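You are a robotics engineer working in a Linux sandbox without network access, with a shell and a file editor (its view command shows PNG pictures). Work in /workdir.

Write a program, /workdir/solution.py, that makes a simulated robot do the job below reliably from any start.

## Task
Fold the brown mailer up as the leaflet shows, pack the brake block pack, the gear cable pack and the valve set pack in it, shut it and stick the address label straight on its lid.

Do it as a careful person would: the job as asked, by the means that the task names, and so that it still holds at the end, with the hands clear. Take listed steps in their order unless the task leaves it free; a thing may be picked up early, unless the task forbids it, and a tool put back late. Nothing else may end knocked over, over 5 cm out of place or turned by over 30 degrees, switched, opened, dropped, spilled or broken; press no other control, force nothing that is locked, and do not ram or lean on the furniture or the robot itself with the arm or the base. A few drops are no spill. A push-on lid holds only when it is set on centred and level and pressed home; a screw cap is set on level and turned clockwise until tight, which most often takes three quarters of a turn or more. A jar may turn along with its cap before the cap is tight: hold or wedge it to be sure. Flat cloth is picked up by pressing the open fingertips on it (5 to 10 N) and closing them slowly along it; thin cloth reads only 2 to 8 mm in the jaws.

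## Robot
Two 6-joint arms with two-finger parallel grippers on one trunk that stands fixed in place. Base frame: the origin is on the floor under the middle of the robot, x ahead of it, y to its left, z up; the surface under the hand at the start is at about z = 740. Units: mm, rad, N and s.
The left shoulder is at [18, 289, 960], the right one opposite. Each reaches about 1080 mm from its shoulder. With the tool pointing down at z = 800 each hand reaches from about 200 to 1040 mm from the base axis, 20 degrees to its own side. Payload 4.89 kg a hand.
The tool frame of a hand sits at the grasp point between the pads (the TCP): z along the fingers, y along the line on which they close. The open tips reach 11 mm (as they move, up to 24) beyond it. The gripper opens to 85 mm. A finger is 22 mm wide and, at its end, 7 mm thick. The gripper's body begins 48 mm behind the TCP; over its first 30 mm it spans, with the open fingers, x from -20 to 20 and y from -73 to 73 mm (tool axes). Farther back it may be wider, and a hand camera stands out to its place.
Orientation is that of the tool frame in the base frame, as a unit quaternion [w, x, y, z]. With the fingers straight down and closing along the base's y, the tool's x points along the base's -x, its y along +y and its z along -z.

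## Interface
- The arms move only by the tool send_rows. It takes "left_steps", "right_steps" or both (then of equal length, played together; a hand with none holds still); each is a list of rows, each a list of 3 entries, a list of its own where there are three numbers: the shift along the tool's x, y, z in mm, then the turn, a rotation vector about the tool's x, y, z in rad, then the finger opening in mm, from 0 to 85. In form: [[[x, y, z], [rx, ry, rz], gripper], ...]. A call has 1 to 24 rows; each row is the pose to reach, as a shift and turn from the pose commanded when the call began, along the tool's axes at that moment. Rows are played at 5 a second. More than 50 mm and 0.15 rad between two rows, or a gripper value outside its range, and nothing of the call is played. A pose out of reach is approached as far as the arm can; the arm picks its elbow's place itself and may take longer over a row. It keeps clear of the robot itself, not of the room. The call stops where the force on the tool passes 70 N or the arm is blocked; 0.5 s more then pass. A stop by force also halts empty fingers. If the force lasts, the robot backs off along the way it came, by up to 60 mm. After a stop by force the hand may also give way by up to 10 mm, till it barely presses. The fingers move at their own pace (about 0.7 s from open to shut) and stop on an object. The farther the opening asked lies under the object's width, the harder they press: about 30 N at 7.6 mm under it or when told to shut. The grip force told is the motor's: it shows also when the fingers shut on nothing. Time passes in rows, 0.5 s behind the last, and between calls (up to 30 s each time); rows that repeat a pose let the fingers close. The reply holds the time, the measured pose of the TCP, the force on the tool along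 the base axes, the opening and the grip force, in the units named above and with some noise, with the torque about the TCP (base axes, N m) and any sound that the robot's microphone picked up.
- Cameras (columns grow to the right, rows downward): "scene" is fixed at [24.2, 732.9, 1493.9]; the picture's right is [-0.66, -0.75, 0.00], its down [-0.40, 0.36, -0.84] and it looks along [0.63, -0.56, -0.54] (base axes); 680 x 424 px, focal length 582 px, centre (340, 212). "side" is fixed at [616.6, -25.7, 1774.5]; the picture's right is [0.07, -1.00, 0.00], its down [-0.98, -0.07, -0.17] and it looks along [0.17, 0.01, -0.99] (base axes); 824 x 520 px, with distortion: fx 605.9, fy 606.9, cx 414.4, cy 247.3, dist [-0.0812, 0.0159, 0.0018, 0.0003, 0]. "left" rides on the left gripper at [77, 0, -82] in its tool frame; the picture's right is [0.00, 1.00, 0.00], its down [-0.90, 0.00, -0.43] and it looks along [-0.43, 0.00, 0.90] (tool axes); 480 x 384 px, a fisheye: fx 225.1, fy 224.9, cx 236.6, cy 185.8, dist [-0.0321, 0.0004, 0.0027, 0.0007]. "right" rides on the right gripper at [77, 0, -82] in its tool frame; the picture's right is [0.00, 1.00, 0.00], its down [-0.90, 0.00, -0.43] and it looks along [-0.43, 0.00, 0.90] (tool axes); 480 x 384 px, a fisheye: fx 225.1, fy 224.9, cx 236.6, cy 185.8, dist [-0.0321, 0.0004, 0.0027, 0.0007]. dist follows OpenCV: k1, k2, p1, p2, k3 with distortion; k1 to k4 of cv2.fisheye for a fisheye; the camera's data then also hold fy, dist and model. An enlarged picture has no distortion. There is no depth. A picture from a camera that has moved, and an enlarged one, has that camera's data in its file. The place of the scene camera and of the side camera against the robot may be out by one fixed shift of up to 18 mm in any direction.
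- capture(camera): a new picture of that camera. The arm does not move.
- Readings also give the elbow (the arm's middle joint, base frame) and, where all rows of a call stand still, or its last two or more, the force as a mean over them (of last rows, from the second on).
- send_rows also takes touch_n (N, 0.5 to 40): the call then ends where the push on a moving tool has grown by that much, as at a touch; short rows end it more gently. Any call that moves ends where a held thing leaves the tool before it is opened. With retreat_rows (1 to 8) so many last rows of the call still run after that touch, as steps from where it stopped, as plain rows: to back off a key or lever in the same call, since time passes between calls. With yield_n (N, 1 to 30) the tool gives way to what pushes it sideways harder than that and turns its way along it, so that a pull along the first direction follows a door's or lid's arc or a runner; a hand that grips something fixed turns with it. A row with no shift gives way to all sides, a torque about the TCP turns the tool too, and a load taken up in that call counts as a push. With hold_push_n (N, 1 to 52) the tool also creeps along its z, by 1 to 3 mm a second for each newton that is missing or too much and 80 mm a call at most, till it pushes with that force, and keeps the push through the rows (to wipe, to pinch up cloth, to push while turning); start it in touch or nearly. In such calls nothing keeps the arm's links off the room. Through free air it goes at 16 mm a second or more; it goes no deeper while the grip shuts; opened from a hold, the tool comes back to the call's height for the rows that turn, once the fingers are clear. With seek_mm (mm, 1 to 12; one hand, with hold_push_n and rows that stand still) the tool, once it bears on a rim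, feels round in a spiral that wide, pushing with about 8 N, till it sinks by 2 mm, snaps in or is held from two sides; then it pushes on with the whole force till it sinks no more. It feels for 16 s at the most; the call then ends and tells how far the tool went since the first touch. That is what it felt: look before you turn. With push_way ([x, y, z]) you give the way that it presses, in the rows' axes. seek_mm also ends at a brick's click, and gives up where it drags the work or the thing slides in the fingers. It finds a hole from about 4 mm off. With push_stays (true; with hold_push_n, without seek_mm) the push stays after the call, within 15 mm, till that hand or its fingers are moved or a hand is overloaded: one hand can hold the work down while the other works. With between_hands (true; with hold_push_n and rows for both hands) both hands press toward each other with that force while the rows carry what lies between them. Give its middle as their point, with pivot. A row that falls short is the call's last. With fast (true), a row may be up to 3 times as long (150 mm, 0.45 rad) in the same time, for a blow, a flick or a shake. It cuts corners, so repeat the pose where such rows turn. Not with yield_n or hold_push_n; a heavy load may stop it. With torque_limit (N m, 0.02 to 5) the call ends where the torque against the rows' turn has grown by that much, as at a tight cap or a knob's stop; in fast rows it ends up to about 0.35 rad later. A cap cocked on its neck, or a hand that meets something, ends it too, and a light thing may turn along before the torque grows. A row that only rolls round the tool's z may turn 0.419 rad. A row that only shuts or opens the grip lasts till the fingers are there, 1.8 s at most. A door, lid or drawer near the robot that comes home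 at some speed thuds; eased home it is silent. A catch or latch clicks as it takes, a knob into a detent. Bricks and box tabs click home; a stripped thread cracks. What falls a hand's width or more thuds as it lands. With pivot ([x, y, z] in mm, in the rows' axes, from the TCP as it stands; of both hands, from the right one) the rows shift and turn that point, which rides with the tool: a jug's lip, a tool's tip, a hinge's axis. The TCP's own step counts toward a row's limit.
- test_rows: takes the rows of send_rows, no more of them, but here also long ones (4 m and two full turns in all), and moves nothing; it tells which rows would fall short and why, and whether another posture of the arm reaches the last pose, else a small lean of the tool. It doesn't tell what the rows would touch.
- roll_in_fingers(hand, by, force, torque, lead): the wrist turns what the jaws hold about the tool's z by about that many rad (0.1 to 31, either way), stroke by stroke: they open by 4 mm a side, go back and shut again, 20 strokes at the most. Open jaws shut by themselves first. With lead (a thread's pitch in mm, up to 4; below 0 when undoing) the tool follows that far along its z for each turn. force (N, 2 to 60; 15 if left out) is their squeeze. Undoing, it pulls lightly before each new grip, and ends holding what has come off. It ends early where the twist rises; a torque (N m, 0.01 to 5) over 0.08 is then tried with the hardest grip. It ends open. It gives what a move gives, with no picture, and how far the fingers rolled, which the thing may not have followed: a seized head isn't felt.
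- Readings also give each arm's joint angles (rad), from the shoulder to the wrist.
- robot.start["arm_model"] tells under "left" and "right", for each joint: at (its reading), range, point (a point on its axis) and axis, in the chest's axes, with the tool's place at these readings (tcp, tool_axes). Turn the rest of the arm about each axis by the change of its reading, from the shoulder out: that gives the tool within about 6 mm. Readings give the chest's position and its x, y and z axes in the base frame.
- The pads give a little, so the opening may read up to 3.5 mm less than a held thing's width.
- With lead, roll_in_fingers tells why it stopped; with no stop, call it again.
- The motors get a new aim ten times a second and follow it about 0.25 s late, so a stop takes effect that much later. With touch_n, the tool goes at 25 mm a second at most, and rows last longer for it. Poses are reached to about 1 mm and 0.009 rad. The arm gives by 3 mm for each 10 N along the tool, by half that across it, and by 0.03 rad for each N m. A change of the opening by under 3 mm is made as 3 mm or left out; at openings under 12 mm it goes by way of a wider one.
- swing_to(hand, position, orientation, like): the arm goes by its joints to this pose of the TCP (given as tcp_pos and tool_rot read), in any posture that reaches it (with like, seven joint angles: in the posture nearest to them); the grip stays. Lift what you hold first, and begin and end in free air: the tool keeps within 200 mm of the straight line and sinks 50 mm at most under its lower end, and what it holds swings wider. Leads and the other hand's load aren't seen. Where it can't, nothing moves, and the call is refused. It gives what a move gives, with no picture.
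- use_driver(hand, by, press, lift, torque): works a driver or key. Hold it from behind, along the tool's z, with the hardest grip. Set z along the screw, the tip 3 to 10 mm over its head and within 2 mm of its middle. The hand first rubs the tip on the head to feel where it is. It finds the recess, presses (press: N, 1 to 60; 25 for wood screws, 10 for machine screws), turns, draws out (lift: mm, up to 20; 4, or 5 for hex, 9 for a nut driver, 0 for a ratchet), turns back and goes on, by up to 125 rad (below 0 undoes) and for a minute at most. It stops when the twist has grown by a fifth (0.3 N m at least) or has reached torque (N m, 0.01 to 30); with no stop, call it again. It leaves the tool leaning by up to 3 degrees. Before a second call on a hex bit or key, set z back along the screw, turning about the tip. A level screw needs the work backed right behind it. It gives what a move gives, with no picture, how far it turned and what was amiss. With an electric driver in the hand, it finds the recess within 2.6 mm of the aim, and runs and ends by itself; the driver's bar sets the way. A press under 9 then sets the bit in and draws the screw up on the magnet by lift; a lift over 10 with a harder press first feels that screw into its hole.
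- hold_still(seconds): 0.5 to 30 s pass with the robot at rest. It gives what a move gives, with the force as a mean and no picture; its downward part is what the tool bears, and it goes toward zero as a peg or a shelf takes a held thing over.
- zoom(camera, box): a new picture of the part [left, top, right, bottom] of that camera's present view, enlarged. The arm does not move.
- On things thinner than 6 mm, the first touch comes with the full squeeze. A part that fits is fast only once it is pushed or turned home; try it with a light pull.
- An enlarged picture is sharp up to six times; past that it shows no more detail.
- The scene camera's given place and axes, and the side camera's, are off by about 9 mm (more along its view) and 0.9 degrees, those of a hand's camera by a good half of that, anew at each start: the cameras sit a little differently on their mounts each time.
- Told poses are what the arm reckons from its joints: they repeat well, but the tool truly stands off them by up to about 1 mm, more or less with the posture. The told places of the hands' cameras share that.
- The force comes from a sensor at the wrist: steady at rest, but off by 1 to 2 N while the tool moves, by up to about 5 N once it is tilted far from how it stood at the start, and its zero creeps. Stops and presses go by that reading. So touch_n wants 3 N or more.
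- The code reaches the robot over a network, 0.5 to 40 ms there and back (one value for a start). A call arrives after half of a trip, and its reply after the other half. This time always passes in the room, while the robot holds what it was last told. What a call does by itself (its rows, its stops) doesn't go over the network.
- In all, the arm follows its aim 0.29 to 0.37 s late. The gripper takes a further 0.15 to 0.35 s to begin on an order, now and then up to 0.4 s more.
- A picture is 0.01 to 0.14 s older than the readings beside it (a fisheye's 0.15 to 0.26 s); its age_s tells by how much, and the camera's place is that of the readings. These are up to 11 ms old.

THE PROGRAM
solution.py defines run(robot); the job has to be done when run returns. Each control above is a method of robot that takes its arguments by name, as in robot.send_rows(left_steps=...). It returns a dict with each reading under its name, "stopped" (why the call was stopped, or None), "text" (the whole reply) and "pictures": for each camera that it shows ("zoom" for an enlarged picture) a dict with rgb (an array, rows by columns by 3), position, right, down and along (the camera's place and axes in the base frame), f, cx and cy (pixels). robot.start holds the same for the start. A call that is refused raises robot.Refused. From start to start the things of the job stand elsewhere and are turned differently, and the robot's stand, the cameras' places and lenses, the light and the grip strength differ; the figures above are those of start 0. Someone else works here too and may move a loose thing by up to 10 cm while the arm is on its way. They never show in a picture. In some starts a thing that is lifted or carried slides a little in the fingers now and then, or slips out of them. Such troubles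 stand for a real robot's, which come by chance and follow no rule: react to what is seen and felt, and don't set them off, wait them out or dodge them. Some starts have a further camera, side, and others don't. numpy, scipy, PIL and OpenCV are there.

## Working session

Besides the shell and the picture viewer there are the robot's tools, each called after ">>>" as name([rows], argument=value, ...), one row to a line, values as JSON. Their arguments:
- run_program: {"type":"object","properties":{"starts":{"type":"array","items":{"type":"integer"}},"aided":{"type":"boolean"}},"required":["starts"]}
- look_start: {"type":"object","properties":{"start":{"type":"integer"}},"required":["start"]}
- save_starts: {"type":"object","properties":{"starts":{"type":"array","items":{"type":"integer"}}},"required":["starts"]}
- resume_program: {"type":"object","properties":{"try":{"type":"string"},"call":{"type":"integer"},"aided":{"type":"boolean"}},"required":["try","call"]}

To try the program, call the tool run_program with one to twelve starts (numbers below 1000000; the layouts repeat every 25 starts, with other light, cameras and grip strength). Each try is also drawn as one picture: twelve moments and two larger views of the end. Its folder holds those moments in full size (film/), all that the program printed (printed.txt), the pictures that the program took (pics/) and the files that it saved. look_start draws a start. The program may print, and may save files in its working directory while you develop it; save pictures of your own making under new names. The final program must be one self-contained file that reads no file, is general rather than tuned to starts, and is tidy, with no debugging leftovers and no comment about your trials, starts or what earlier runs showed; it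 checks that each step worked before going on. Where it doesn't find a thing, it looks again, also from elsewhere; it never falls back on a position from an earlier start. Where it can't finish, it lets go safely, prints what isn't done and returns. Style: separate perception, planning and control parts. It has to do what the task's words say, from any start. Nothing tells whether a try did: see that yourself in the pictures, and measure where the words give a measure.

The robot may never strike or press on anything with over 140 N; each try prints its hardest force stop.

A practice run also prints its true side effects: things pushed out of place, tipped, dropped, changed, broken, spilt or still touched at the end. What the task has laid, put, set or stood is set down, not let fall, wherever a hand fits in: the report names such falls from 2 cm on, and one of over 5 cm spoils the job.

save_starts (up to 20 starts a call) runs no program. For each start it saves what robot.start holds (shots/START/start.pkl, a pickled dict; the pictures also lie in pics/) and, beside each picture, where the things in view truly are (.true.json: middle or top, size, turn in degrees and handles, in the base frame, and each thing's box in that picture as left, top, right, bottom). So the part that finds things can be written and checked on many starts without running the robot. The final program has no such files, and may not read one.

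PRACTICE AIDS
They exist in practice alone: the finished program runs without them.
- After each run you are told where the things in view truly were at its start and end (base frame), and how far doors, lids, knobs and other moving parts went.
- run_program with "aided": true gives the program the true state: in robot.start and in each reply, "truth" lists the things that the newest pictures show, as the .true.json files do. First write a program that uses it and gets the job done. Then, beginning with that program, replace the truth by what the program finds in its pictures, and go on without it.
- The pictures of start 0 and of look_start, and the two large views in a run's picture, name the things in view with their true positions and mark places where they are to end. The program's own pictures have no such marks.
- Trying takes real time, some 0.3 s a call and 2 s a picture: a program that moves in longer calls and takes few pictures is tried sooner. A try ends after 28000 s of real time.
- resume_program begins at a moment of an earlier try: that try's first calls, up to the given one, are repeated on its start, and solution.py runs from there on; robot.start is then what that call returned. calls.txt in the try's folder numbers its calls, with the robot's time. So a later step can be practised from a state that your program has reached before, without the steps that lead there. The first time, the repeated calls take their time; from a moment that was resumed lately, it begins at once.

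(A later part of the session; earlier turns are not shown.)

```bash
cd /workdir; ls; ls dev; wc -l src/*.py
```

```text
dev
geom_truth.py
pics
runs
shots
solution.py
src
start0
survey.py
__pycache__
base.py
build.py
dry.py
ed.py
guard.pkl
handview.py
kin.py
layouts.json
layouts.py
model.py
mont.py
outline.py
replay.py
st.py
t1.py
t2.py
t3.py
t4.py
t5.py
t6.py
t7.py
tail_resume.py
tail_shadow.py
topview.py
xp.py
  274 src/1_geometry.py
  345 src/2_perception.py
  636 src/3_planning.py
  163 src/4_control.py
  527 src/5_job.py
 1945 total
```

```bash
cd /workdir; cat src/1_geometry.py src/2_*.py
```

```text
"""Fold a flat mailer up, put three packs in it, shut it and stick a label on its lid.

The file has five parts: geometry, perception, planning, control and the job.
Lengths are in mm and angles in degrees, except for the arms' joint angles (rad).
A pose is a 4 x 4 matrix. The mailer's frame has its origin on the table under the middle
of its base, x towards its right side, y towards its lid and z up. "Folds" is a dict of
crease angles, each named after the panel that it turns; a missing one lies flat.
"""
import re
from collections import namedtuple
from itertools import combinations, permutations, product

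import cv2
import numpy as np
from scipy.spatial.transform import Rotation


class Trouble(Exception):
    """A step did not go as it should."""


# ======================================================================================
# Geometry: poses, the things of the job and the robot's body
# ======================================================================================

TABLE = 740.0
HANDS = ('left', 'right')
OTHER = {'left': 'right', 'right': 'left'}
DOWN = np.array([0.0, 0.0, -1.0])


def unit(vector):
    return np.asarray(vector, float) / np.linalg.norm(vector)


def sin_cos(angle):
    return np.sin(np.radians(angle)), np.cos(np.radians(angle))


def span(first, last, step):
    """Even steps from first to last, none longer than step."""
    return np.linspace(first, last, int(abs(last - first) / step) + 2)


def pose(point, rotation=np.eye(3)):
    matrix = np.eye(4)
    matrix[:3, :3], matrix[:3, 3] = rotation, point
    return matrix


def shift(x=0.0, y=0.0, z=0.0):
    return pose((x, y, z))


def turn(axis, angle, about=(0, 0, 0)):
    rotation = cv2.Rodrigues(unit(axis) * np.radians(angle))[0]
    return pose(about - rotation @ about, rotation)


def planar(x, y, yaw, z=0.0):
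    sin, cos = sin_cos(yaw)
    return pose((x, y, z), [[cos, -sin, 0], [sin, cos, 0], [0, 0, 1]])


def yaw_of(frame):
    return float(np.degrees(np.arctan2(frame[1, 0], frame[0, 0])))


def inverse(frame):
    return pose(-frame[:3, :3].T @ frame[:3, 3], frame[:3, :3].T)


def apply(frame, points):
    return np.asarray(points, float) @ frame[:3, :3].T + frame[:3, 3]


def raised(frame, height):
    return shift(z=height) @ frame


def twist(a, b):
    """The rotation vector (rad, in a's axes) that turns pose a like pose b."""
    return Rotation.from_matrix(a[:3, :3].T @ b[:3, :3]).as_rotvec()


def apart(a, b):
    """The distance and the angle between two poses."""
    return np.linalg.norm(a[:3, 3] - b[:3, 3]), np.degrees(np.linalg.norm(twist(a, b)))


def blend(a, b, part):
    return pose(a[:3, 3] + part * (b[:3, 3] - a[:3, 3]), a[:3, :3] @ cv2.Rodrigues(part * twist(a, b))[0])


def axes(z, x):
    """The rotation with this z axis whose x axis is nearest to x."""
    z = unit(z)
    x = unit(x - z * (z @ x))
    return np.column_stack([x, np.cross(z, x), z])


def rectangle(left, right, near, far):
    return [(left, near), (right, near), (right, far), (left, far)]


class Slab:
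    """A flat solid: a convex, counter-clockwise outline from z = 0 to its thickness."""

    def __init__(self, corners, thickness):
        self.corners = np.array(corners, float)
        self.thickness = thickness
        self.sides = np.roll(self.corners, -1, axis=0) - self.corners
        rim = np.vstack([np.linspace(corner, corner + side, int(np.linalg.norm(side) / 5) + 1, endpoint=False)
                         for corner, side in zip(self.corners, self.sides)])
        self.rims = np.stack([np.column_stack([rim, np.full(len(rim), z)]) for z in (0, thickness)])

    def distance(self, points):
        """How far points lie outside the outline, seen along z; below zero inside it."""
        offsets = np.asarray(points, float)[..., None, :2] - self.corners
        parts = np.clip((offsets * self.sides).sum(-1) / (self.sides ** 2).sum(-1), 0, 1)
        distance = np.linalg.norm(offsets - parts[..., None] * self.sides, axis=-1).min(-1)
        inside = (self.sides[:, 0] * offsets[..., 1] >= self.sides[:, 1] * offsets[..., 0]).all(-1)
        return np.where(inside, -distance, distance)


def block(length, width, height):
    return Slab(rectangle(-length / 2, length / 2, -width / 2, width / 2), height)


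CARD = 3.0
Panel = namedtuple('Panel', 'parent hinge axis slab')


def lay_out_panels():
    """The panels of the flat mailer, each after its parent. The base may rock on its back crease."""
    def panel(parent, hinge, axis, corners):
        return Panel(parent, (*hinge, CARD / 2), axis, Slab(corners, CARD))

    panels = {
        'base': panel(None, (0, 54), (-1, 0, 0), rectangle(-93.4, 93.4, -54, 54)),
        'front wall': panel('base', (0, -54), (-1, 0, 0), rectangle(-91, 91, -113, -54)),
        'back wall': panel('base', (0, 54), (1, 0, 0), rectangle(-91, 91, 54, 112.8)),
        'lid': panel('back wall', (0, 112.8), (1, 0, 0), rectangle(-83, 83, 112.8, 217.5)),
        'tuck': panel('lid', (0, 217.5), (1, 0, 0), [(-77.8, 217.5), (77.8, 217.5), (77.8, 250), (72, 264),
                                                     (58, 270.3), (-58, 270.3), (-72, 264), (-77.8, 250)]),
    }
    ear = [(90, 57.5), (140, 57.5), (140, 95.5), (116, 109), (90, 111.5)]
    right_half = (
        ('back ear', 'back wall', 90, ear),
        ('front ear', 'front wall', 90, [(x, -y) for x, y in reversed(ear)]),
        ('outer wall', 'base', 93.4, rectangle(93.4, 152.3, -55.5, 55.5)),
        ('wall top', 'outer wall', 152.3, rectangle(152.3, 159.1, -51.5, 51.5)),
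        ('inner wall', 'wall top', 159.1, [(159.1, -51.5), (216.8, -48.3), (216.8, 48.3), (159.1, 51.5)]),
        ('wing', 'lid', 82.2, [(82.2, 115), (97, 118.5), (109, 127), (120, 140), (132.3, 161), (132.3, 194),
                               (82.2, 211)]),
    )
    for (side, sign), (name, parent, crease, corners) in product((('right', 1), ('left', -1)), right_half):
        parent = parent if parent in panels else f'{side} {parent}'
        corners = [(sign * x, y) for x, y in corners][::sign]
        panels[f'{side} {name}'] = panel(parent, (sign * crease, 0), (0, -sign, 0), corners)
    return panels


PANELS = lay_out_panels()


def panel_frames(folds):
    """For each panel, the pose that takes it from the flat mailer to the folded one."""
    frames = {None: np.eye(4)}
    for name, panel in PANELS.items():
        frames[name] = frames[panel.parent] @ turn(panel.axis, folds.get(name, 0), panel.hinge)
    return frames


def mailer_solids(mailer, folds):
    frames = panel_frames(folds)
    return [(mailer @ frames[name], panel.slab) for name, panel in PANELS.items()]


def solid_points(solids):
    return np.vstack([apply(frame, slab.rims.reshape(-1, 3)) for frame, slab in solids])


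class Pack(namedtuple('Pack', 'name length width height hue')):
    """A pack's frame lies on the table under its middle, with x along its length."""

    @property
    def slab(self):
        return block(self.length, self.width, self.height)


PACKS = (Pack('brake block pack', 78, 42, 18, hue=350),
         Pack('gear cable pack', 75, 52, 16, hue=222),
         Pack('valve set pack', 60, 36, 17, hue=47))

# The label's frame lies in its middle, with y towards the top of its print. On its stand,
# the lower end of the label is free.
LABEL = block(50, 76, 0.1)
LABEL_HEIGHT = 60.0
STAND_FOOT = (shift(y=32, z=-LABEL_HEIGHT), block(80, 100, 20))


def tip_length(opening):
    """How far the fingertips stand out beyond the tool's origin."""
    return float(np.interp(opening, [0, 20, 40, 60, 85], [24, 23.6, 21.8, 18.5, 11]))


def finger_points(opening, finger):
    """Points along the edges of one finger (+1 or -1 along the tool's y), in the tool's frame."""
    pad = [(x, y, z) for x in (-11, 11) for y in (0, 7) for z in (0, -37.5)]
    link = [(x, y, z) for x in (-7.5, 7.5) for y, z in ((6, -6.5), (11, -6.5), (13, -12), (13, -42))]
    points = np.vstack([np.linspace(a, b, 24) for part in (pad, link) for a, b in combinations(part, 2)])
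    return (points + (0, opening / 2, tip_length(opening))) * (1, finger, 1)


def hand_balls(opening):
    """Balls (x, y, z, radius) that cover a hand, in the tool's frame."""
    half, tip = opening / 2, tip_length(opening)
    finger = [(half + 5, tip - depth, 13) for depth in (6, 18, 30)]
    finger += [(half + 9, tip - 46, 20), (half + 24, tip - 48, 18), (half / 2 + 38, tip / 2 - 50, 18),
               (half / 4 + 55, -65 - half / 2, 19), (half / 2 + 10, -52, 24), (26, -82, 29)]
    balls = [(0, sign * y, z, radius) for y, z, radius in finger for sign in (1, -1)]
    balls += [(0, 0, z, 44) for z in (-120, -150, -180)] + [(-40, 0, -105, 30), (84, 0, -102, 28)]
    return np.array(balls, float)


class Arm:
    """The kinematics of one arm, from the model that the robot tells."""

    MOVING = [0, 1, 3, 4, 5, 6]

    def __init__(self, start, hand):
        model = start['arm_model'][hand]
        chest = pose(start['chest position'], np.array(start['chest axes']).T)
        self.zero = np.array(model['at'])[self.MOVING]
        self.limits = np.array(model['range'])[self.MOVING]
        self.points = apply(chest, np.array(model['point'])[self.MOVING])
        self.axes = np.array([unit(chest[:3, :3] @ model['axis'][joint]) for joint in self.MOVING])
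        tool_axes = np.array(model['tool_axes'])
        self.tool = chest @ pose(model['tcp'], axes(tool_axes[2], tool_axes[0]))

    def chain(self, joints):
        """The joints' points and axes, and the tool's pose."""
        frame, points, directions = np.eye(4), [], []
        for point, axis, angle in zip(self.points, self.axes, np.degrees(joints - self.zero)):
            frame = frame @ turn(axis, angle, point)
            points.append(apply(frame, point))
            directions.append(frame[:3, :3] @ axis)
        return np.array(points), np.array(directions), frame @ self.tool

    def solve(self, target, joints):
        """The joint angles near the given ones that put the tool at the target, or None."""
        for _ in range(40):
            points, directions, tool = self.chain(joints)
            error = np.concatenate([(target[:3, 3] - tool[:3, 3]) / 300, tool[:3, :3] @ twist(tool, target)])
            if np.abs(error).max() < 1e-3:
                within = (joints > self.limits[:, 0] + 0.03) & (joints < self.limits[:, 1] - 0.03)
                return joints if within.all() else None
            jacobian = np.vstack([np.cross(directions, tool[:3, 3] - points).T / 300, directions.T])
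            step = jacobian.T @ np.linalg.solve(jacobian @ jacobian.T + 1e-4 * np.eye(6), error)
            joints = joints + step * min(1, 0.3 / np.abs(step).max())
        return None

    def balls(self, joints):
        """Balls (x, y, z, radius) that cover the arm down to the hand."""
        points, directions, tool = self.chain(joints)
        _, shoulder, elbow, wrist_1, wrist_2, wrist_3 = points
        across = directions[2] * np.sign((wrist_2 - wrist_1) @ directions[2])
        onward = unit(wrist_3 - wrist_2)
        links = ((shoulder, elbow + 130 * across, 60), (elbow + 150 * across, elbow - 25 * across, 62),
                 (elbow, wrist_1, 46), (wrist_1 - 35 * across, wrist_2 + 10 * across, 46),
                 (wrist_2 - 25 * onward, wrist_3 + 10 * onward, 46),
                 (wrist_3 - 25 * tool[:3, 2], apply(tool, (0, 0, -200)), 46))
        return np.vstack([np.linspace((*a, radius), (*b, radius), 10) for a, b, radius in links])
# ======================================================================================
# Perception: from pictures to poses and fold angles
# ======================================================================================
# A thing is first searched for on a grid, by the colours under its points. Then its
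# outline is fitted to the edges in the pictures.

Fit = namedtuple('Fit', 'values support')

CELL = 4
WHOLE_TABLE = (560, 1100, -700, 700)
ON_TABLE = (30, 30, 0, 0, 0, 15)


class Shot:
    """A white-balanced picture, its camera, and which of its pixels the robot does not hide."""

    def __init__(self, camera, picture, mount, balls):
        self.camera = camera
        self.told = pose(picture['position'], axes(picture['along'], np.array(picture['right'])))
        self.frame = self.told @ mount
        self.focal = np.array([picture['f'], picture.get('fy', picture['f'])])
        self.centre = np.array([picture['cx'], picture['cy']])
        self.fisheye = picture['dist'] if picture.get('model') == 'fisheye' else None
        rgb = np.asarray(picture['rgb'], np.float32)
        self.size = rgb.shape[:2]
        self.seen = self.unhidden(balls)
        self.rgb = self.balanced(rgb)
        self.hue, self.saturation, _ = cv2.split(cv2.cvtColor(cv2.blur(self.rgb, (2, 2)), cv2.COLOR_RGB2HSV))

    def project(self, points, frame=None):
        local = apply(inverse(self.frame if frame is None else frame), points)
        if self.fisheye is None:
            return self.centre + self.focal * local[..., :2] / np.maximum(local[..., 2:], 1)
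        radius = np.maximum(np.linalg.norm(local[..., :2], axis=-1, keepdims=True), 1e-9)
        angle = np.arctan2(radius, local[..., 2:])
        bent = angle * np.polyval([*self.fisheye[::-1], 1], np.minimum(angle, 1.4) ** 2)
        return self.centre + self.focal * local[..., :2] * bent / radius

    def unhidden(self, balls):
        seen = np.ones(self.size, np.uint8)
        if self.fisheye is not None:
            rows, columns = np.indices(self.size)
            seen[np.hypot(columns - self.centre[0], rows - self.centre[1]) > self.focal[0]] = 0
        local = apply(inverse(self.frame), balls[:, :3])
        ring = np.array([(*sin_cos(angle), 0) for angle in range(0, 360, 30)])
        for ball, (x, y, z) in zip(balls, local):
            distance = np.linalg.norm((x, y, z))
            if z > 0 and distance > ball[3] + 15:
                radius = (ball[3] + 3) / np.sqrt(1 - (ball[3] / distance) ** 2)
                rim = radius * ring @ axes(ball[:3] - self.frame[:3, 3], self.frame[:3, 0] + 0.01).T
                cv2.fillPoly(seen, [np.clip(self.project(ball[:3] + rim), -3000, 3000).astype(np.int32)], 0)
        return seen > 0

    def balanced(self, rgb):
        """The picture scaled so that the bright greys, mostly the table, come out as 1."""
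        pixels = rgb[self.seen] + 1
        greys = pixels[pixels.max(axis=1) < 1.35 * pixels.min(axis=1)]
        greys = greys if len(greys) > 500 else pixels
        brightness = greys.sum(axis=1)
        return rgb / np.median(greys[brightness >= np.percentile(brightness, 60)], axis=0)

    @staticmethod
    def sample(image, pixels):
        pixels = pixels.astype(np.float32)
        return cv2.remap(image.astype(np.float32), pixels[..., 0], pixels[..., 1], cv2.INTER_LINEAR)

    def cover(self, solids, frame=None):
        """The pixels that the solids take up."""
        mask = np.zeros(self.size, np.uint8)
        for place, slab in solids:
            low, high = np.clip(self.project(apply(place, slab.rims), frame), -2000, 2000)
            for layer in np.linspace(low, high, int(slab.thickness / 1.5) + 1):
                cv2.fillPoly(mask, [np.rint(layer * 8).astype(np.int32)], 1, shift=3)
        return mask > 0

    def coloured(self, hue, within, saturation):
        return ((np.abs((self.hue - hue + 180) % 360 - 180) < within) & (self.saturation > saturation)
                & (self.rgb.max(axis=2) > 0.08))

    def pack_colour(self, pack):
        return self.coloured(pack.hue, 8, 0.62) if pack.hue < 90 else self.coloured(pack.hue, 18, 0.45)


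class Look(namedtuple('Look', 'shot tone vote usable')):
    """A shot as it shows one thing.

    tone is higher on the thing than round it; vote is 1 where a pixel looks like the thing,
    -1 where it does not and 0 where it can't be told; usable marks where edges may be sought.
    """


def card_look(shot):
    packs = np.any([shot.pack_colour(pack) for pack in PACKS], axis=0).astype(np.uint8)
    usable = shot.seen & ~(cv2.dilate(cv2.morphologyEx(packs, cv2.MORPH_OPEN, np.ones((2, 2))), np.ones((7, 7))) > 0)
    vote = np.where(shot.coloured(32, 16, 0.2), 1.0, -1.0) * usable
    return Look(shot, shot.rgb[..., 0] - shot.rgb[..., 2], vote, usable)


def pack_look(shot, pack):
    """The tone is the pack's own colour, with grey and the brown of the card taken out."""
    red, green, blue = cv2.split(shot.rgb)
    if pack.hue < 90:
        tone = (green - blue) - 0.5 * (red - blue)
    else:
        tone = blue - red if pack.hue < 300 else (red - green) - (green - blue)
    colour = cv2.morphologyEx(shot.pack_colour(pack).astype(np.uint8), cv2.MORPH_CLOSE, np.ones((5, 5)))
    return Look(shot, tone, np.where(colour, 1.0, -1.0) * shot.seen, shot.seen)


def label_look(shot):
    white = shot.rgb.min(axis=2)
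    return Look(shot, white, np.clip((white - 0.4) * 5, -1, 1) * shot.seen, shot.seen)


def search(looks, groups, area, yaws):
    """The pose on the table at which the groups (points, weight) get the most votes, and their mean vote."""
    points = np.vstack([group for group, _ in groups])
    weights = np.concatenate([np.full(len(group), weight) / len(group) for group, weight in groups])
    heights = np.round(points[:, 2] / 6) * 6
    pad = int(np.linalg.norm(points[:, :2], axis=1).max() / CELL) + 1
    xs, ys = (np.arange(low - pad * CELL, high + pad * CELL, CELL) for low, high in (area[:2], area[2:]))
    layers = {}
    for height in set(heights):
        grid = np.stack(np.meshgrid(xs, ys, [TABLE + height], indexing='ij'), axis=-1)[:, :, 0]
        votes = np.array([look.shot.sample(look.vote, look.shot.project(grid)) for look in looks])
        layers[height] = votes.sum(axis=0) / np.maximum(np.abs(votes).sum(axis=0), 1)
    rows, columns = len(xs) - 2 * pad, len(ys) - 2 * pad
    best = (-np.inf, None)
    for yaw in yaws:
        cells = np.rint(apply(planar(0, 0, yaw), points)[:, :2] / CELL).astype(int) + pad
        score = np.zeros((rows, columns), np.float32)
        for (i, j), height, weight in zip(cells, heights, weights):
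            score += weight * layers[height][i:i + rows, j:j + columns]
        _, top, _, (j, i) = cv2.minMaxLoc(score)
        if top > best[0]:
            best = (top, planar(xs[i + pad], ys[j + pad], yaw, TABLE))
    return best[1], best[0] / np.abs(weights).sum()


def around(thing, reach=130):
    x, y = thing[:2, 3]
    return x - reach, x + reach, y - reach, y + reach


def grid_on(slab, spacing, inner, outer):
    """Points on a slab's top that lie between two distances outside its outline."""
    low, high = slab.corners.min(axis=0) - max(outer, 0), slab.corners.max(axis=0) + max(outer, 0)
    points = np.array([(x, y, slab.thickness) for x in span(low[0] + 3, high[0] - 3, spacing)
                       for y in span(low[1] + 3, high[1] - 3, spacing)])
    distance = slab.distance(points)
    return points[(distance > inner) & (distance < outer)]


def outline(shot, solids, frame):
    """Which rim points of the solids lie on their joint outline, with pixels and outward normals."""
    cover = shot.cover(solids, frame)
    indices, pixels, normals, first = [], [], [], 0
    for place, slab in solids:
        rims = shot.project(apply(place, slab.rims), frame)
        ahead = np.roll(rims[0], -1, axis=0) - rims[0]
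        normal = ahead[:, ::-1] * (1, -1) / (np.linalg.norm(ahead, axis=1, keepdims=True) + 1e-9)
        normal *= np.sign((normal * (rims[0] - rims[0].mean(axis=0))).sum())
        count = rims.shape[1]
        outer = (((rims[1] - rims[0]) * normal).sum(axis=1) > 0) * count + np.arange(count)
        indices.append(first + outer)
        pixels.append(rims.reshape(-1, 2)[outer])
        normals.append(normal)
        first += 2 * count
    indices, pixels, normals = map(np.concatenate, (indices, pixels, normals))
    across = shot.sample(cover, pixels[:, None] + normals[:, None] * np.array([-3, 1.8, 4])[:, None])
    keep = (across[:, 0] > 0.9) & (across[:, 1:] < 0.3).all(axis=1)
    return indices[keep], pixels[keep], normals[keep]


def edge_offsets(look, pixels, normals, reach, contrast):
    """How far along each normal the tone drops: NaN where it does not, inf where that can't be seen."""
    if not len(pixels):
        return np.zeros(0)
    steps = np.arange(-reach - 2.5, reach + 2.6, 0.5)
    line = pixels[:, None] + normals[:, None] * steps[:, None]
    tone = look.shot.sample(look.tone, line)
    means = np.lib.stride_tricks.sliding_window_view(tone, 4, axis=1).mean(axis=2)
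    inside, outside, places = means[:, :-5], means[:, 5:], steps[4:-4]
    drop = inside - outside
    clear = (drop > 0.025) & (drop > contrast * inside) & (inside > 0.025)
    best = np.clip((drop * clear / (1 + (places / reach) ** 2)).argmax(axis=1), 1, len(places) - 2)
    before, peak, after = (drop[np.arange(len(best)), best + k] for k in (-1, 0, 1))
    offsets = places[best] + np.clip(0.25 * (after - before) / np.maximum(2 * peak - before - after, 1e-6), -0.5, 0.5)
    offsets[~clear[np.arange(len(best)), best]] = np.nan
    offsets[look.shot.sample(look.usable, line).min(axis=1) < 0.99] = np.inf
    return offsets


def fit_outline(looks, model, spread, contrast, reaches=(10, 7, 4, 3)):
    """Fit the values, which start at 0 and may be off by about spread, to the edges in the looks.

    model(values) gives the solids and the cameras' poses. The support is the share of the
    visible outline that ends up on an edge.
    """
    spread = np.array(spread, float)
    values, support = np.zeros(len(spread)), 0.0
    for reach in reaches:
        solids, frames = model(values)
        marks, visible = [], 0
        for look, frame in zip(looks, frames):
            indices, pixels, normals = outline(look.shot, solids, frame)
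            offsets = edge_offsets(look, pixels, normals, reach, contrast)
            found = np.isfinite(offsets)
            visible += np.count_nonzero(~np.isinf(offsets))
            marks.append((indices[found], pixels[found] + normals[found] * offsets[found, None], normals[found]))

        def misses(trial):
            trial_solids, trial_frames = model(trial)
            points = solid_points(trial_solids)
            return np.concatenate([((edges - look.shot.project(points[chosen], place)) * across).sum(axis=1)
                                   for look, place, (chosen, edges, across) in zip(looks, trial_frames, marks)])

        miss = misses(values)
        if len(miss) < 12:
            return Fit(values, 0.0)
        slopes = np.column_stack([(miss - misses(values + 0.01 * step)) * 100 if step.any() else 0 * miss
                                  for step in np.diag(spread)])
        prior, step = values / np.maximum(spread, 1e-9), np.zeros(len(spread))
        for scale in np.geomspace(reach / 2, 0.6, 6):
            weighted = slopes.T / (1 + ((miss - slopes @ step) / scale) ** 2) ** 2
            step = np.linalg.solve(weighted @ slopes + 4 * np.eye(len(spread)), weighted @ miss - 4 * prior)
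        values = values + step * spread
        support = np.count_nonzero(np.abs(miss - slopes @ step) < 1.5) / visible
    return Fit(values, support)


def nudge(values):
    """The pose for a shift and a rotation vector (degrees)."""
    return pose(values[:3], cv2.Rodrigues(np.radians(values[3:6]))[0])


def fit_thing(looks, frame, slab, spread, contrast):
    """A slab's pose near the frame, and the support for it."""
    cameras = [look.shot.frame for look in looks]
    fit = fit_outline(looks, lambda values: ([(frame @ nudge(values), slab)], cameras), spread, contrast)
    return frame @ nudge(fit.values), fit.support


class Eyes:
    """Finds the things in shots. Each method gives None where it does not see its thing."""

    def __init__(self):
        self.mounts = {}

    def shot(self, camera, picture, balls):
        return Shot(camera, picture, self.mounts.get(camera, np.eye(4)), balls)

    def calibrate(self, shots, mailer):
        """Learn how the hands' cameras really sit, from several views of the flat mailer."""
        def mounts(values):
            return {hand: nudge(part) for hand, part in zip(HANDS, values[6:].reshape(2, 6))}

        def model(values):
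            cameras = [shot.told @ mounts(values)[shot.camera] for shot in shots]
            return mailer_solids(mailer @ nudge(values), {}), cameras

        spread = ON_TABLE + 2 * (8, 8, 8, 1, 1, 1)
        fit = fit_outline([card_look(shot) for shot in shots], model, spread, 0.6, (12, 10, 7, 4, 3, 3))
        if fit.support < 0.75:
            return None
        self.mounts = mounts(fit.values)
        for shot in shots:
            shot.frame = shot.told @ self.mounts[shot.camera]
        return mailer @ nudge(fit.values)

    @staticmethod
    def search_mailer(looks, folds, area, yaws):
        frames = panel_frames(folds)
        points = np.vstack([apply(frames[name], grid_on(panel.slab, 26, -np.inf, -2))
                            for name, panel in PANELS.items()])
        return search(looks, [(points, 1)], area, yaws)

    def flat_mailer(self, shots):
        """The rough pose of the flat mailer, wherever it lies."""
        sheet = Slab(rectangle(-280, 280, -170, 330), CARD)
        points = grid_on(sheet, 24, -np.inf, 0)
        distance = np.min([panel.slab.distance(points) for panel in PANELS.values()], axis=0)
        groups = [(points[distance < -2], 1), (points[(distance > 10) & (distance < 50)], -0.7)]
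        mailer, score = search([card_look(shot) for shot in shots], groups, WHOLE_TABLE, range(0, 360, 4))
        return mailer if score > 0.5 else None

    def mailer(self, shots, near, guesses, loose):
        """The mailer's pose and folds, from the guess at its folds that suits the pictures best."""
        looks = [card_look(shot) for shot in shots]
        cameras = [shot.frame for shot in shots]

        def votes(mailer, folds):
            return sum(look.vote[look.shot.cover(mailer_solids(mailer, folds))].sum() for look in looks)

        def refine(mailer, folds):
            def state(values):
                bent = {name: folds.get(name, 0) + change for name, change in zip(loose, values[6:])}
                bent['base'] = bent['back wall'] if folds.get('base') else 0
                return mailer @ nudge(values), {**folds, **bent}

            fit = fit_outline(looks, lambda values: (mailer_solids(*state(values)), cameras),
                              ON_TABLE + tuple(loose.values()), 0.6)
            return fit.support, *state(fit.values)

        best = refine(near, max(guesses, key=lambda folds: votes(near, folds)))
        if best[0] < 0.75:
            yaws = yaw_of(near) + np.arange(-45, 46, 3)
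            fits = [refine(self.search_mailer(looks, folds, around(near), yaws)[0], folds) for folds in guesses]
            best = max(best, *fits, key=lambda fit: fit[0])
        return best[1:] if best[0] > 0.6 else None

    def pack(self, shots, pack, area=WHOLE_TABLE, floor=0.0):
        looks = [pack_look(shot, pack) for shot in shots]
        top, ring = (grid_on(pack.slab, *rule) + (0, 0, floor) for rule in ((9, -np.inf, -2), (14, 6, 20)))
        frame, score = search(looks, [(top, 2), (ring, -1)], area, range(0, 180, 6))
        if score < 0.3:
            return None
        frame, support = fit_thing(looks, raised(frame, floor), pack.slab, ON_TABLE, 0.5)
        return frame if support > 0.4 else None

    def label_on_stand(self, shots, area=WHOLE_TABLE):
        """The white label over the dark foot of its stand, which lies towards the label's top."""
        looks = [label_look(shot) for shot in shots]
        place, foot = STAND_FOOT
        lift = (0, 0, LABEL_HEIGHT)
        dark, ring = (apply(place, grid_on(foot, *rule)) + lift for rule in ((8, -np.inf, -2), (20, 25, 50)))
        white = grid_on(LABEL, 8, -np.inf, -2) + lift
        rough, _ = search(looks, [(dark, -1), (ring, 0.7)], area, range(0, 180, 30))
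        stand = [(raised(rough, LABEL_HEIGHT) @ place, foot)]
        look = max(looks, key=lambda look: np.count_nonzero(look.shot.cover(stand) & look.usable))

        def turned(yaw):
            middle = apply(stand[0][0], (0, 0, 0))
            camera = apply(inverse(planar(*middle[:2], yaw, TABLE) @ shift(y=-place[1, 3])), look.shot.frame[:3, 3])
            through = dark + (camera - dark) * (LABEL_HEIGHT - dark[:, 2:]) / (camera[2] - dark[:, 2:])
            groups = [(white, 1), (dark[LABEL.distance(through) > 2], -1), (ring, 0.5)]
            return search([look], groups, around(stand[0][0], 70), [yaw])

        frame, score = max(map(turned, range(0, 360, 6)), key=lambda option: option[1])
        frame, support = fit_thing([look], raised(frame, LABEL_HEIGHT), LABEL, ON_TABLE, 0.3)
        return frame if score > 0.55 and support > 0.25 else None

    def label_near(self, shots, frame, spread):
        frame, support = fit_thing([label_look(shot) for shot in shots], frame, LABEL, spread, 0.2)
        return frame if support > 0.5 else None
```

```bash
cd /workdir; sed -n 1,330p src/3_planning.py
```

```text
# ======================================================================================
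# Planning: hand paths in the frames of the things, and room on the table
# ======================================================================================
# Paths at the mailer are written for the right hand at the right side; mirrored() gives
# the left hand's. Card springs back, so each crease is bent past its mark and held there.

Waypoint = namedtuple('Waypoint', 'pose opening step wait')
Hold = namedtuple('Hold', 'pose opening force', defaults=(0, 20))

SETTING_TIME = 3.0
FINGER_TIME = 0.8


def path(poses, step=40, opening=None, wait=0.0):
    """Waypoints through the poses at step mm a row, resting at the last one for wait seconds."""
    poses = list(poses)
    openings = [opening] * len(poses) if np.ndim(opening) == 0 else opening
    waits = [0.0] * (len(poses) - 1) + [wait]
    return [Waypoint(frame, width, step, rest) for frame, width, rest in zip(poses, openings, waits)]


def placed(frame, waypoints):
    return [point._replace(pose=frame @ point.pose) for point in waypoints]


def mirrored(frame):
    return np.diag([-1.0, 1, 1, 1]) @ frame @ np.diag([1.0, -1, 1, 1])


def for_hand(hand, frame):
    return frame if hand == 'right' else mirrored(frame)


def attitude(lean, towards, camera):
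    """A hand leaning from upright towards one azimuth, with its camera at another."""
    (sin, cos), (y, x) = sin_cos(lean), sin_cos(towards)
    return axes((-sin * x, -sin * y, -cos), np.array([*sin_cos(camera)[::-1], 0]))


def tool(point, rotation, opening=0, offset=(0, 0, 0)):
    """The hand's pose with the middle of its fingertips, moved by offset, at the point."""
    return pose(point - rotation @ np.add(offset, (0, 0, tip_length(opening))), rotation)


def fingertip(point, push, rotation):
    """The shut hand just touching, in the direction push, the plane through the point."""
    tip = np.vstack([finger_points(0, finger) for finger in (1, -1)]) - (0, 0, tip_length(0))
    reach = (tip[tip[:, 2] >= -12] @ rotation.T @ push).max()
    return tool(point - reach * push, rotation)


def against(folds, name, spot, rotation, opening=0, finger=0, offset=(0, 0, 0)):
    """The hand with a fingertip (0 for both) against a panel's outer face, at a spot of the flat mailer."""
    panel = panel_frames(folds)[name]
    hand = tool(apply(panel, (*spot, 0)), rotation, opening, np.add(offset, (0, finger * (opening / 2 + 3), 0)))
    points = np.vstack([finger_points(opening, side) for side in (1, -1) if side * finger >= 0])
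    points = apply(inverse(panel) @ hand, points)
    depth = points[PANELS[name].slab.distance(points) <= 0, 2].max()
    return pose(-depth * panel[:3, 2]) @ hand


def drawn_back(frame, height):
    """The hand drawn back along its own axis until it is at least this high over the table."""
    return frame @ shift(z=min(0, (TABLE + height - frame[2, 3]) / min(frame[2, 2], -0.5)))


def along_keys(keys, count):
    """Even steps from each row of numbers to the next."""
    return [row for a, b in zip(keys, keys[1:]) for row in np.linspace(a, b, count)]


# ---- Places to look from

HOME = tool((235, -35, 190), attitude(22, 0, -90))
LOOKOUTS = (tool((90, -40, 230), attitude(5, 0, -120)), tool((150, 30, 240), attitude(10, 0, -10)),
            tool((330, 40, 200), attitude(10, -90, -90)))
LABEL_VIEW = tool((0, -22, 91), attitude(20, -90, -90))


# ---- The long walls. The mailer's front overhangs the table, so a finger gets under it.

OVERFOLD = 160
BACK_WALL_HOLD = Hold(fingertip((10, 88, CARD), DOWN, attitude(20, 180, 180)))
FLAT_HOLD = Hold(fingertip((-15, 25, CARD), DOWN, attitude(40, 180, 180)))
BASE_HOLD = Hold(fingertip((10, -7, CARD), DOWN, attitude(40, 180, -90)), force=21)
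SIDE_HOLD = Hold(tool((-172, 9, CARD), attitude(21, 180, 180), 56, (11, 0, 0)), opening=56)


def ramp(angle, hinge, length, lean, depth=10, press=0.0):
    """The fingertip under a panel that points to the front from its hinge, raised by angle."""
    rotation = attitude(lean, -90, -90)
    sin, cos = sin_cos(angle)
    normal, outward = np.array([0, sin, cos]), np.array([0, -cos, sin])
    if angle < 90 - lean:
        return tool(hinge + length * outward - CARD / 2 * normal, rotation, offset=(-11, 0, -depth))
    return fingertip(hinge + (length - depth) * outward + (press - CARD / 2) * normal, normal, rotation)


def behind(angle, radius, x, rotation, bend=0.0, press=0.0):
    """The fingertip behind the back wall, or behind the lid, which leads the wall by bend."""
    wall = min(radius, 58.8)
    sin, cos = sin_cos(angle)
    point = np.array([x, 54 + wall * cos, CARD / 2 + wall * sin])
    if radius > wall:
        sin, cos = sin_cos(angle + bend)
        point += (radius - wall) * np.array([0, cos, sin])
    normal = np.array([0, -sin, cos])
    return fingertip(point + (press - CARD / 2) * normal, normal, rotation)


def plan_back_crease():
    """Rock the base up about the back crease, so that the lid later stands off the table."""
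    def under(angle):
        return ramp(angle, (38, 54, CARD / 2), 167, min(45, 82 - angle), depth=14)

    start, end = shift(y=-22) @ under(-3), shift(y=-30) @ under(14)
    return (path([raised(start, 130), raised(start, 60)], opening=0) + path([start], 15)
            + path(map(under, span(-3, 62, 4)), 15, wait=SETTING_TIME)
            + path([*map(under, span(62, 14, 6)), end], 20) + path([shift(y=-20, z=100) @ end]))


def plan_front_wall():
    def under(angle, press=0.0):
        return ramp(angle, (38, -54, CARD / 2), 58.8, np.interp(angle, [45, 120], [45, 15]), press=press)

    start = shift(y=-22) @ under(-8)
    return (path([raised(start, 130), raised(start, 60)], opening=0) + path([start, under(-8)], 15)
            + path([*map(under, span(-8, OVERFOLD, 5)), under(OVERFOLD, 8)], 8, wait=SETTING_TIME)
            + path([*map(under, span(155, 75, 10)), shift(y=-15, z=70) @ under(75)]))


def at_wing(angle, bend):
    """The fingertip against the far edge of the right wing, with the back wall at angle."""
    rotation = attitude(20, 0, 0)
    if angle + bend >= 90:
        return behind(angle, 133, 97, rotation, bend)
    (wall_sin, wall_cos), (sin, cos) = sin_cos(angle), sin_cos(angle + bend)
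    point = (97, 54 + 58.8 * wall_cos + 92 * cos + CARD / 2 * sin, CARD / 2 + 58.8 * wall_sin + 92 * sin - 18)
    return fingertip(point, np.array([0, -1.0, 0]), rotation)


def reach_wing(angle):
    start = shift(y=15) @ at_wing(angle, 0)
    return path([shift(x=110, z=100) @ start, raised(start, 70), start], opening=0)


def plan_back_lift(rest):
    """Pull the lid up from its rest angle, so that the back wall stays half raised."""
    low = rest - 7
    return (reach_wing(low)
            + path([at_wing(a, min(10, a - low)) for a in span(low, 82, 4)], 14, wait=SETTING_TIME)
            + path([at_wing(a, 0) for a in span(85, 33, 6)], 20) + reach_wing(33)[::-1])


def on_back_wall(angle, radius=48, press=0.0):
    return behind(angle, radius, 37, attitude(35, 55, 0), press=press)


def plan_back_wall(rest):
    """Pull the lid over to the front, slide down to the back wall and press that far over."""
    def slide(part):
        rotation = attitude(20 + 15 * part, 55 * part, 0)
        return behind(124 + 14 * part, 133 - 85 * part, 97 - 60 * min(1, 1.5 * part), rotation, 10 * (1 - part))

    low = rest - 8
    return (reach_wing(low) + path([at_wing(a, min(10, a - low)) for a in span(low, 124, 4)], 14)
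            + path(map(slide, np.linspace(0, 1, 14)), 10)
            + path([*map(on_back_wall, span(138, OVERFOLD, 3)), on_back_wall(OVERFOLD, press=4.5)], wait=SETTING_TIME))


def plan_lid_recline():
    """The left hand leaves its hold and bends the lid back, while the back wall is pressed over."""
    def under(angle):
        sin, cos = sin_cos(OVERFOLD)
        return ramp(angle, (-25, 54 + 58.8 * cos, CARD / 2 + 58.8 * sin), 157.5, min(45, 85 - angle), depth=14)

    start, end = shift(y=-25) @ under(20), shift(y=-40) @ under(38)
    return (path([raised(SIDE_HOLD.pose, 40)])
            + path([shift(-30, -130, 60) @ SIDE_HOLD.pose, shift(x=-120) @ start, start], opening=0)
            + path(map(under, span(20, 76, 4)), 15, wait=SETTING_TIME)
            + path([*map(under, span(76, 38, 6)), end], 20) + path([shift(x=-170, z=40) @ end]))


def plan_back_release():
    ease = [on_back_wall(155 - 65 * part, 48 - 20 * part) for part in np.linspace(0, 1, 8)]
    return (path([*ease, shift(45, 28) @ ease[-1], shift(110, 32) @ ease[-1]], 12)
            + path([shift(170, 10, 45) @ ease[-1], HOME], 25))


# ---- The ears and the side walls

INSIDE_HOLD = Hold(fingertip((-38, 0, CARD), DOWN, attitude(11, 205, -122)))
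FIRM_INSIDE_HOLD = INSIDE_HOLD._replace(force=28)
STANDING = {'front wall': 90, 'back wall': 90, 'lid': -22}
INNER_FINGER = 1
SPREAD = 44


def plan_ears():
    def back_ear(angle):
        lean, towards = np.interp(angle, [20, 80], [45, 40]), np.interp(angle, [-35, 20, 80, 150], [30, 5, -10, -55])
        rotation = attitude(lean, towards, np.interp(angle, [0, 80], [-125, -100]))
        return against({**STANDING, 'right back ear': angle}, 'right back ear', (125, 76), rotation)

    def front_ear(angle):
        lean, towards = np.interp(angle, [60, 150], [24, 38]), np.interp(angle, [-55, -20, 110, 150], [-35, 0, 0, 12])
        rotation = attitude(lean, towards, -100)
        return against({**STANDING, 'right front ear': angle}, 'right front ear', (125, -76), rotation)

    waypoints = []
    for ear, outward in ((back_ear, 1), (front_ear, -1)):
        start = shift(50, 18 * outward) @ ear(-45)
        waypoints += (path([shift(x=40, z=90) @ start, raised(start, 30)], opening=0)
                      + path([start, shift(8, 16 * outward) @ ear(-45)], 15)
                      + path(map(ear, span(-45, 149, 8)), 14, wait=SETTING_TIME)
                      + path([*map(ear, span(149, 70, 12)), shift(x=60, z=70) @ ear(70)], 25))
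    return waypoints


def plan_uprighting():
    """Folding the ears pulls the long walls outwards: nudge them back."""
    def back(angle):
        return against({'back wall': angle}, 'back wall', (84, 88), attitude(55, 20, -140))

    def front(angle):
        return against({'front wall': angle}, 'front wall', (70, -100), attitude(30, -50, -100))

    return (path([shift(70, 10, 70) @ back(74), shift(x=40) @ back(74), back(74)], opening=0)
            + path([back(94)], 5, wait=0.4) + path([back(80), shift(x=60) @ back(80)], 20)
            + path([shift(x=90, z=30) @ front(72), front(72)])
            + path([front(94)], 5, wait=0.4) + path([front(70), shift(x=50, z=30) @ front(70)], 20))


def plan_side_crease():
    """Lift the side by its overhanging front edge, so that its far end stays off the table."""
    def under(angle):
        rotation = attitude(58, np.interp(angle, [15, 65], [-90, -60]), -90)
        return against({'right outer wall': angle}, 'right outer wall', (142, -55.5), rotation, offset=(-11, 0, -12))

    start, end = shift(y=-25) @ under(-8), shift(y=-35) @ under(16)
    return (path([shift(x=40, z=130) @ start, raised(start, 40)], opening=0) + path([start], 20)
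            + path(map(under, span(-8, 66, 4)), 12, wait=SETTING_TIME)
            + path([*map(under, span(66, 16, 6)), end], 20) + path([shift(40, -20, 110) @ end]))


def plan_side_wall(rest):
    """Raise the side from its rest angle, roll its inner wall over the ears and down into the box."""
    def heave(angle):
        opening = np.interp(angle, [55, 85], [0, SPREAD])
        spot = (np.interp(angle, [15, 50], [208, 193]), 0)
        rotation = attitude(np.interp(angle, [35, 90], [45, 25]), 0, -90)
        return against({'right outer wall': angle}, 'right inner wall', spot, rotation, opening, INNER_FINGER), opening

    def roll(angle):
        rotation = attitude(np.interp(angle, [0, 60, 110], [25, 15, 8]), 0, -90)
        folds = {'right outer wall': 90, 'right wall top': angle}
        return against(folds, 'right inner wall', (195, 0), rotation, SPREAD, INNER_FINGER)

    low = rest - 7
    poses, openings = zip(*map(heave, span(low, 90, 4)))
    start = shift(x=28) @ poses[0]
    return (path([shift(x=20, z=110) @ start, raised(start, 40)], opening=0) + path([start], 15)
            + path(poses, 12, openings) + path(map(roll, span(0, 80, 5)), 8) + plan_inner_wall())


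def plan_side_retake(rest):
    """Raise a side that has sprung back with its inner wall curled, which the open jaws reach round."""
    upright = tool((96, 0, 46), attitude(14, 0, -90), 62, (0, -INNER_FINGER * 31, 0))
    outer = PANELS['right outer wall']
    poses = [turn(outer.axis, angle - 90, outer.hinge) @ upright for angle in span(rest - 8, 90, 4)]
    start = poses[0] @ shift(z=-45)
    return path([raised(start, 90), start], opening=62) + path(poses, 10) + plan_inner_wall()


def inner_finger(x, z, lean):
    return tool((x, 0, z), attitude(lean, 0, -90), SPREAD, (0, INNER_FINGER * SPREAD / 2, 0))


def plan_inner_wall():
    """Push the inner wall down into the box and out against the ears, until its tabs find their slots."""
    down = ((52, 55, 6), (53, 20, 0), (56, 11, -5), (66, 11, -5))
    out = ((72, 13, -5), (92, 22, -5), (93, 23, -5), (94, 18, -5), (95, 9, -5))
    return (path([inner_finger(*key) for key in down], 6, SPREAD)
            + path([inner_finger(*key) for key in out], 2, wait=0.4)
            + path([inner_finger(72, 12, -5), inner_finger(72, 75, 0)]))


def plan_side_press(depth):
    """Press on the wall's top, so that the tabs click into the base."""
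    def on_top(z):
        return tool((87.5, 0, z), attitude(0, 0, -90))

    return (path([on_top(90)], opening=0, wait=FINGER_TIME) + path([on_top(68)], 10)
            + path([on_top(62 - depth)], 3, wait=0.8) + path([on_top(110)]))


# ---- The packs

GRIP_DEPTH = 8.5
CARRY_HEIGHT = 30
Slot = namedtuple('Slot', 'x tilt')
# The outer packs go in tilted, so that the hand leans clear of the side walls. The fingers
# find no room beside the middle one, which is let go just above its neighbours.
SLOTS = dict(zip(PACKS, (Slot(-49, -12), Slot(44, 12), Slot(-5, 0))))
SLOT_Y = 6


def pack_grip(pack):
    """The hand's pose in the frame of the pack that it holds."""
    return tool((0, 0, pack.height - GRIP_DEPTH), attitude(0, 0, 0), pack.width)


def pack_in_box(pack):
    """The pose at which a pack is let go in the mailer."""
    x, tilt = SLOTS[pack]
    sin = sin_cos(tilt)[0]
    height = CARD + 1 + abs(sin) * pack.width / 2 if tilt else CARD + 19.5 - (pack.height - GRIP_DEPTH)
    return shift(x, SLOT_Y, height) @ turn((0, 1, 0), -tilt) @ planar(0, 0, -90)


def above_slot(pack):
    return shift(x=-np.sign(SLOTS[pack].tilt) * 12, z=55) @ pack_in_box(pack)


def grips(pack, frame):
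    """The pack's pose as seen from either end, the one with the hand's camera towards the robot first."""
    return sorted((frame, frame @ planar(0, 0, 180)), key=lambda end: end[0, 0] + 0.3 * end[1, 0])


def shoving_poses(pack, frame):
```

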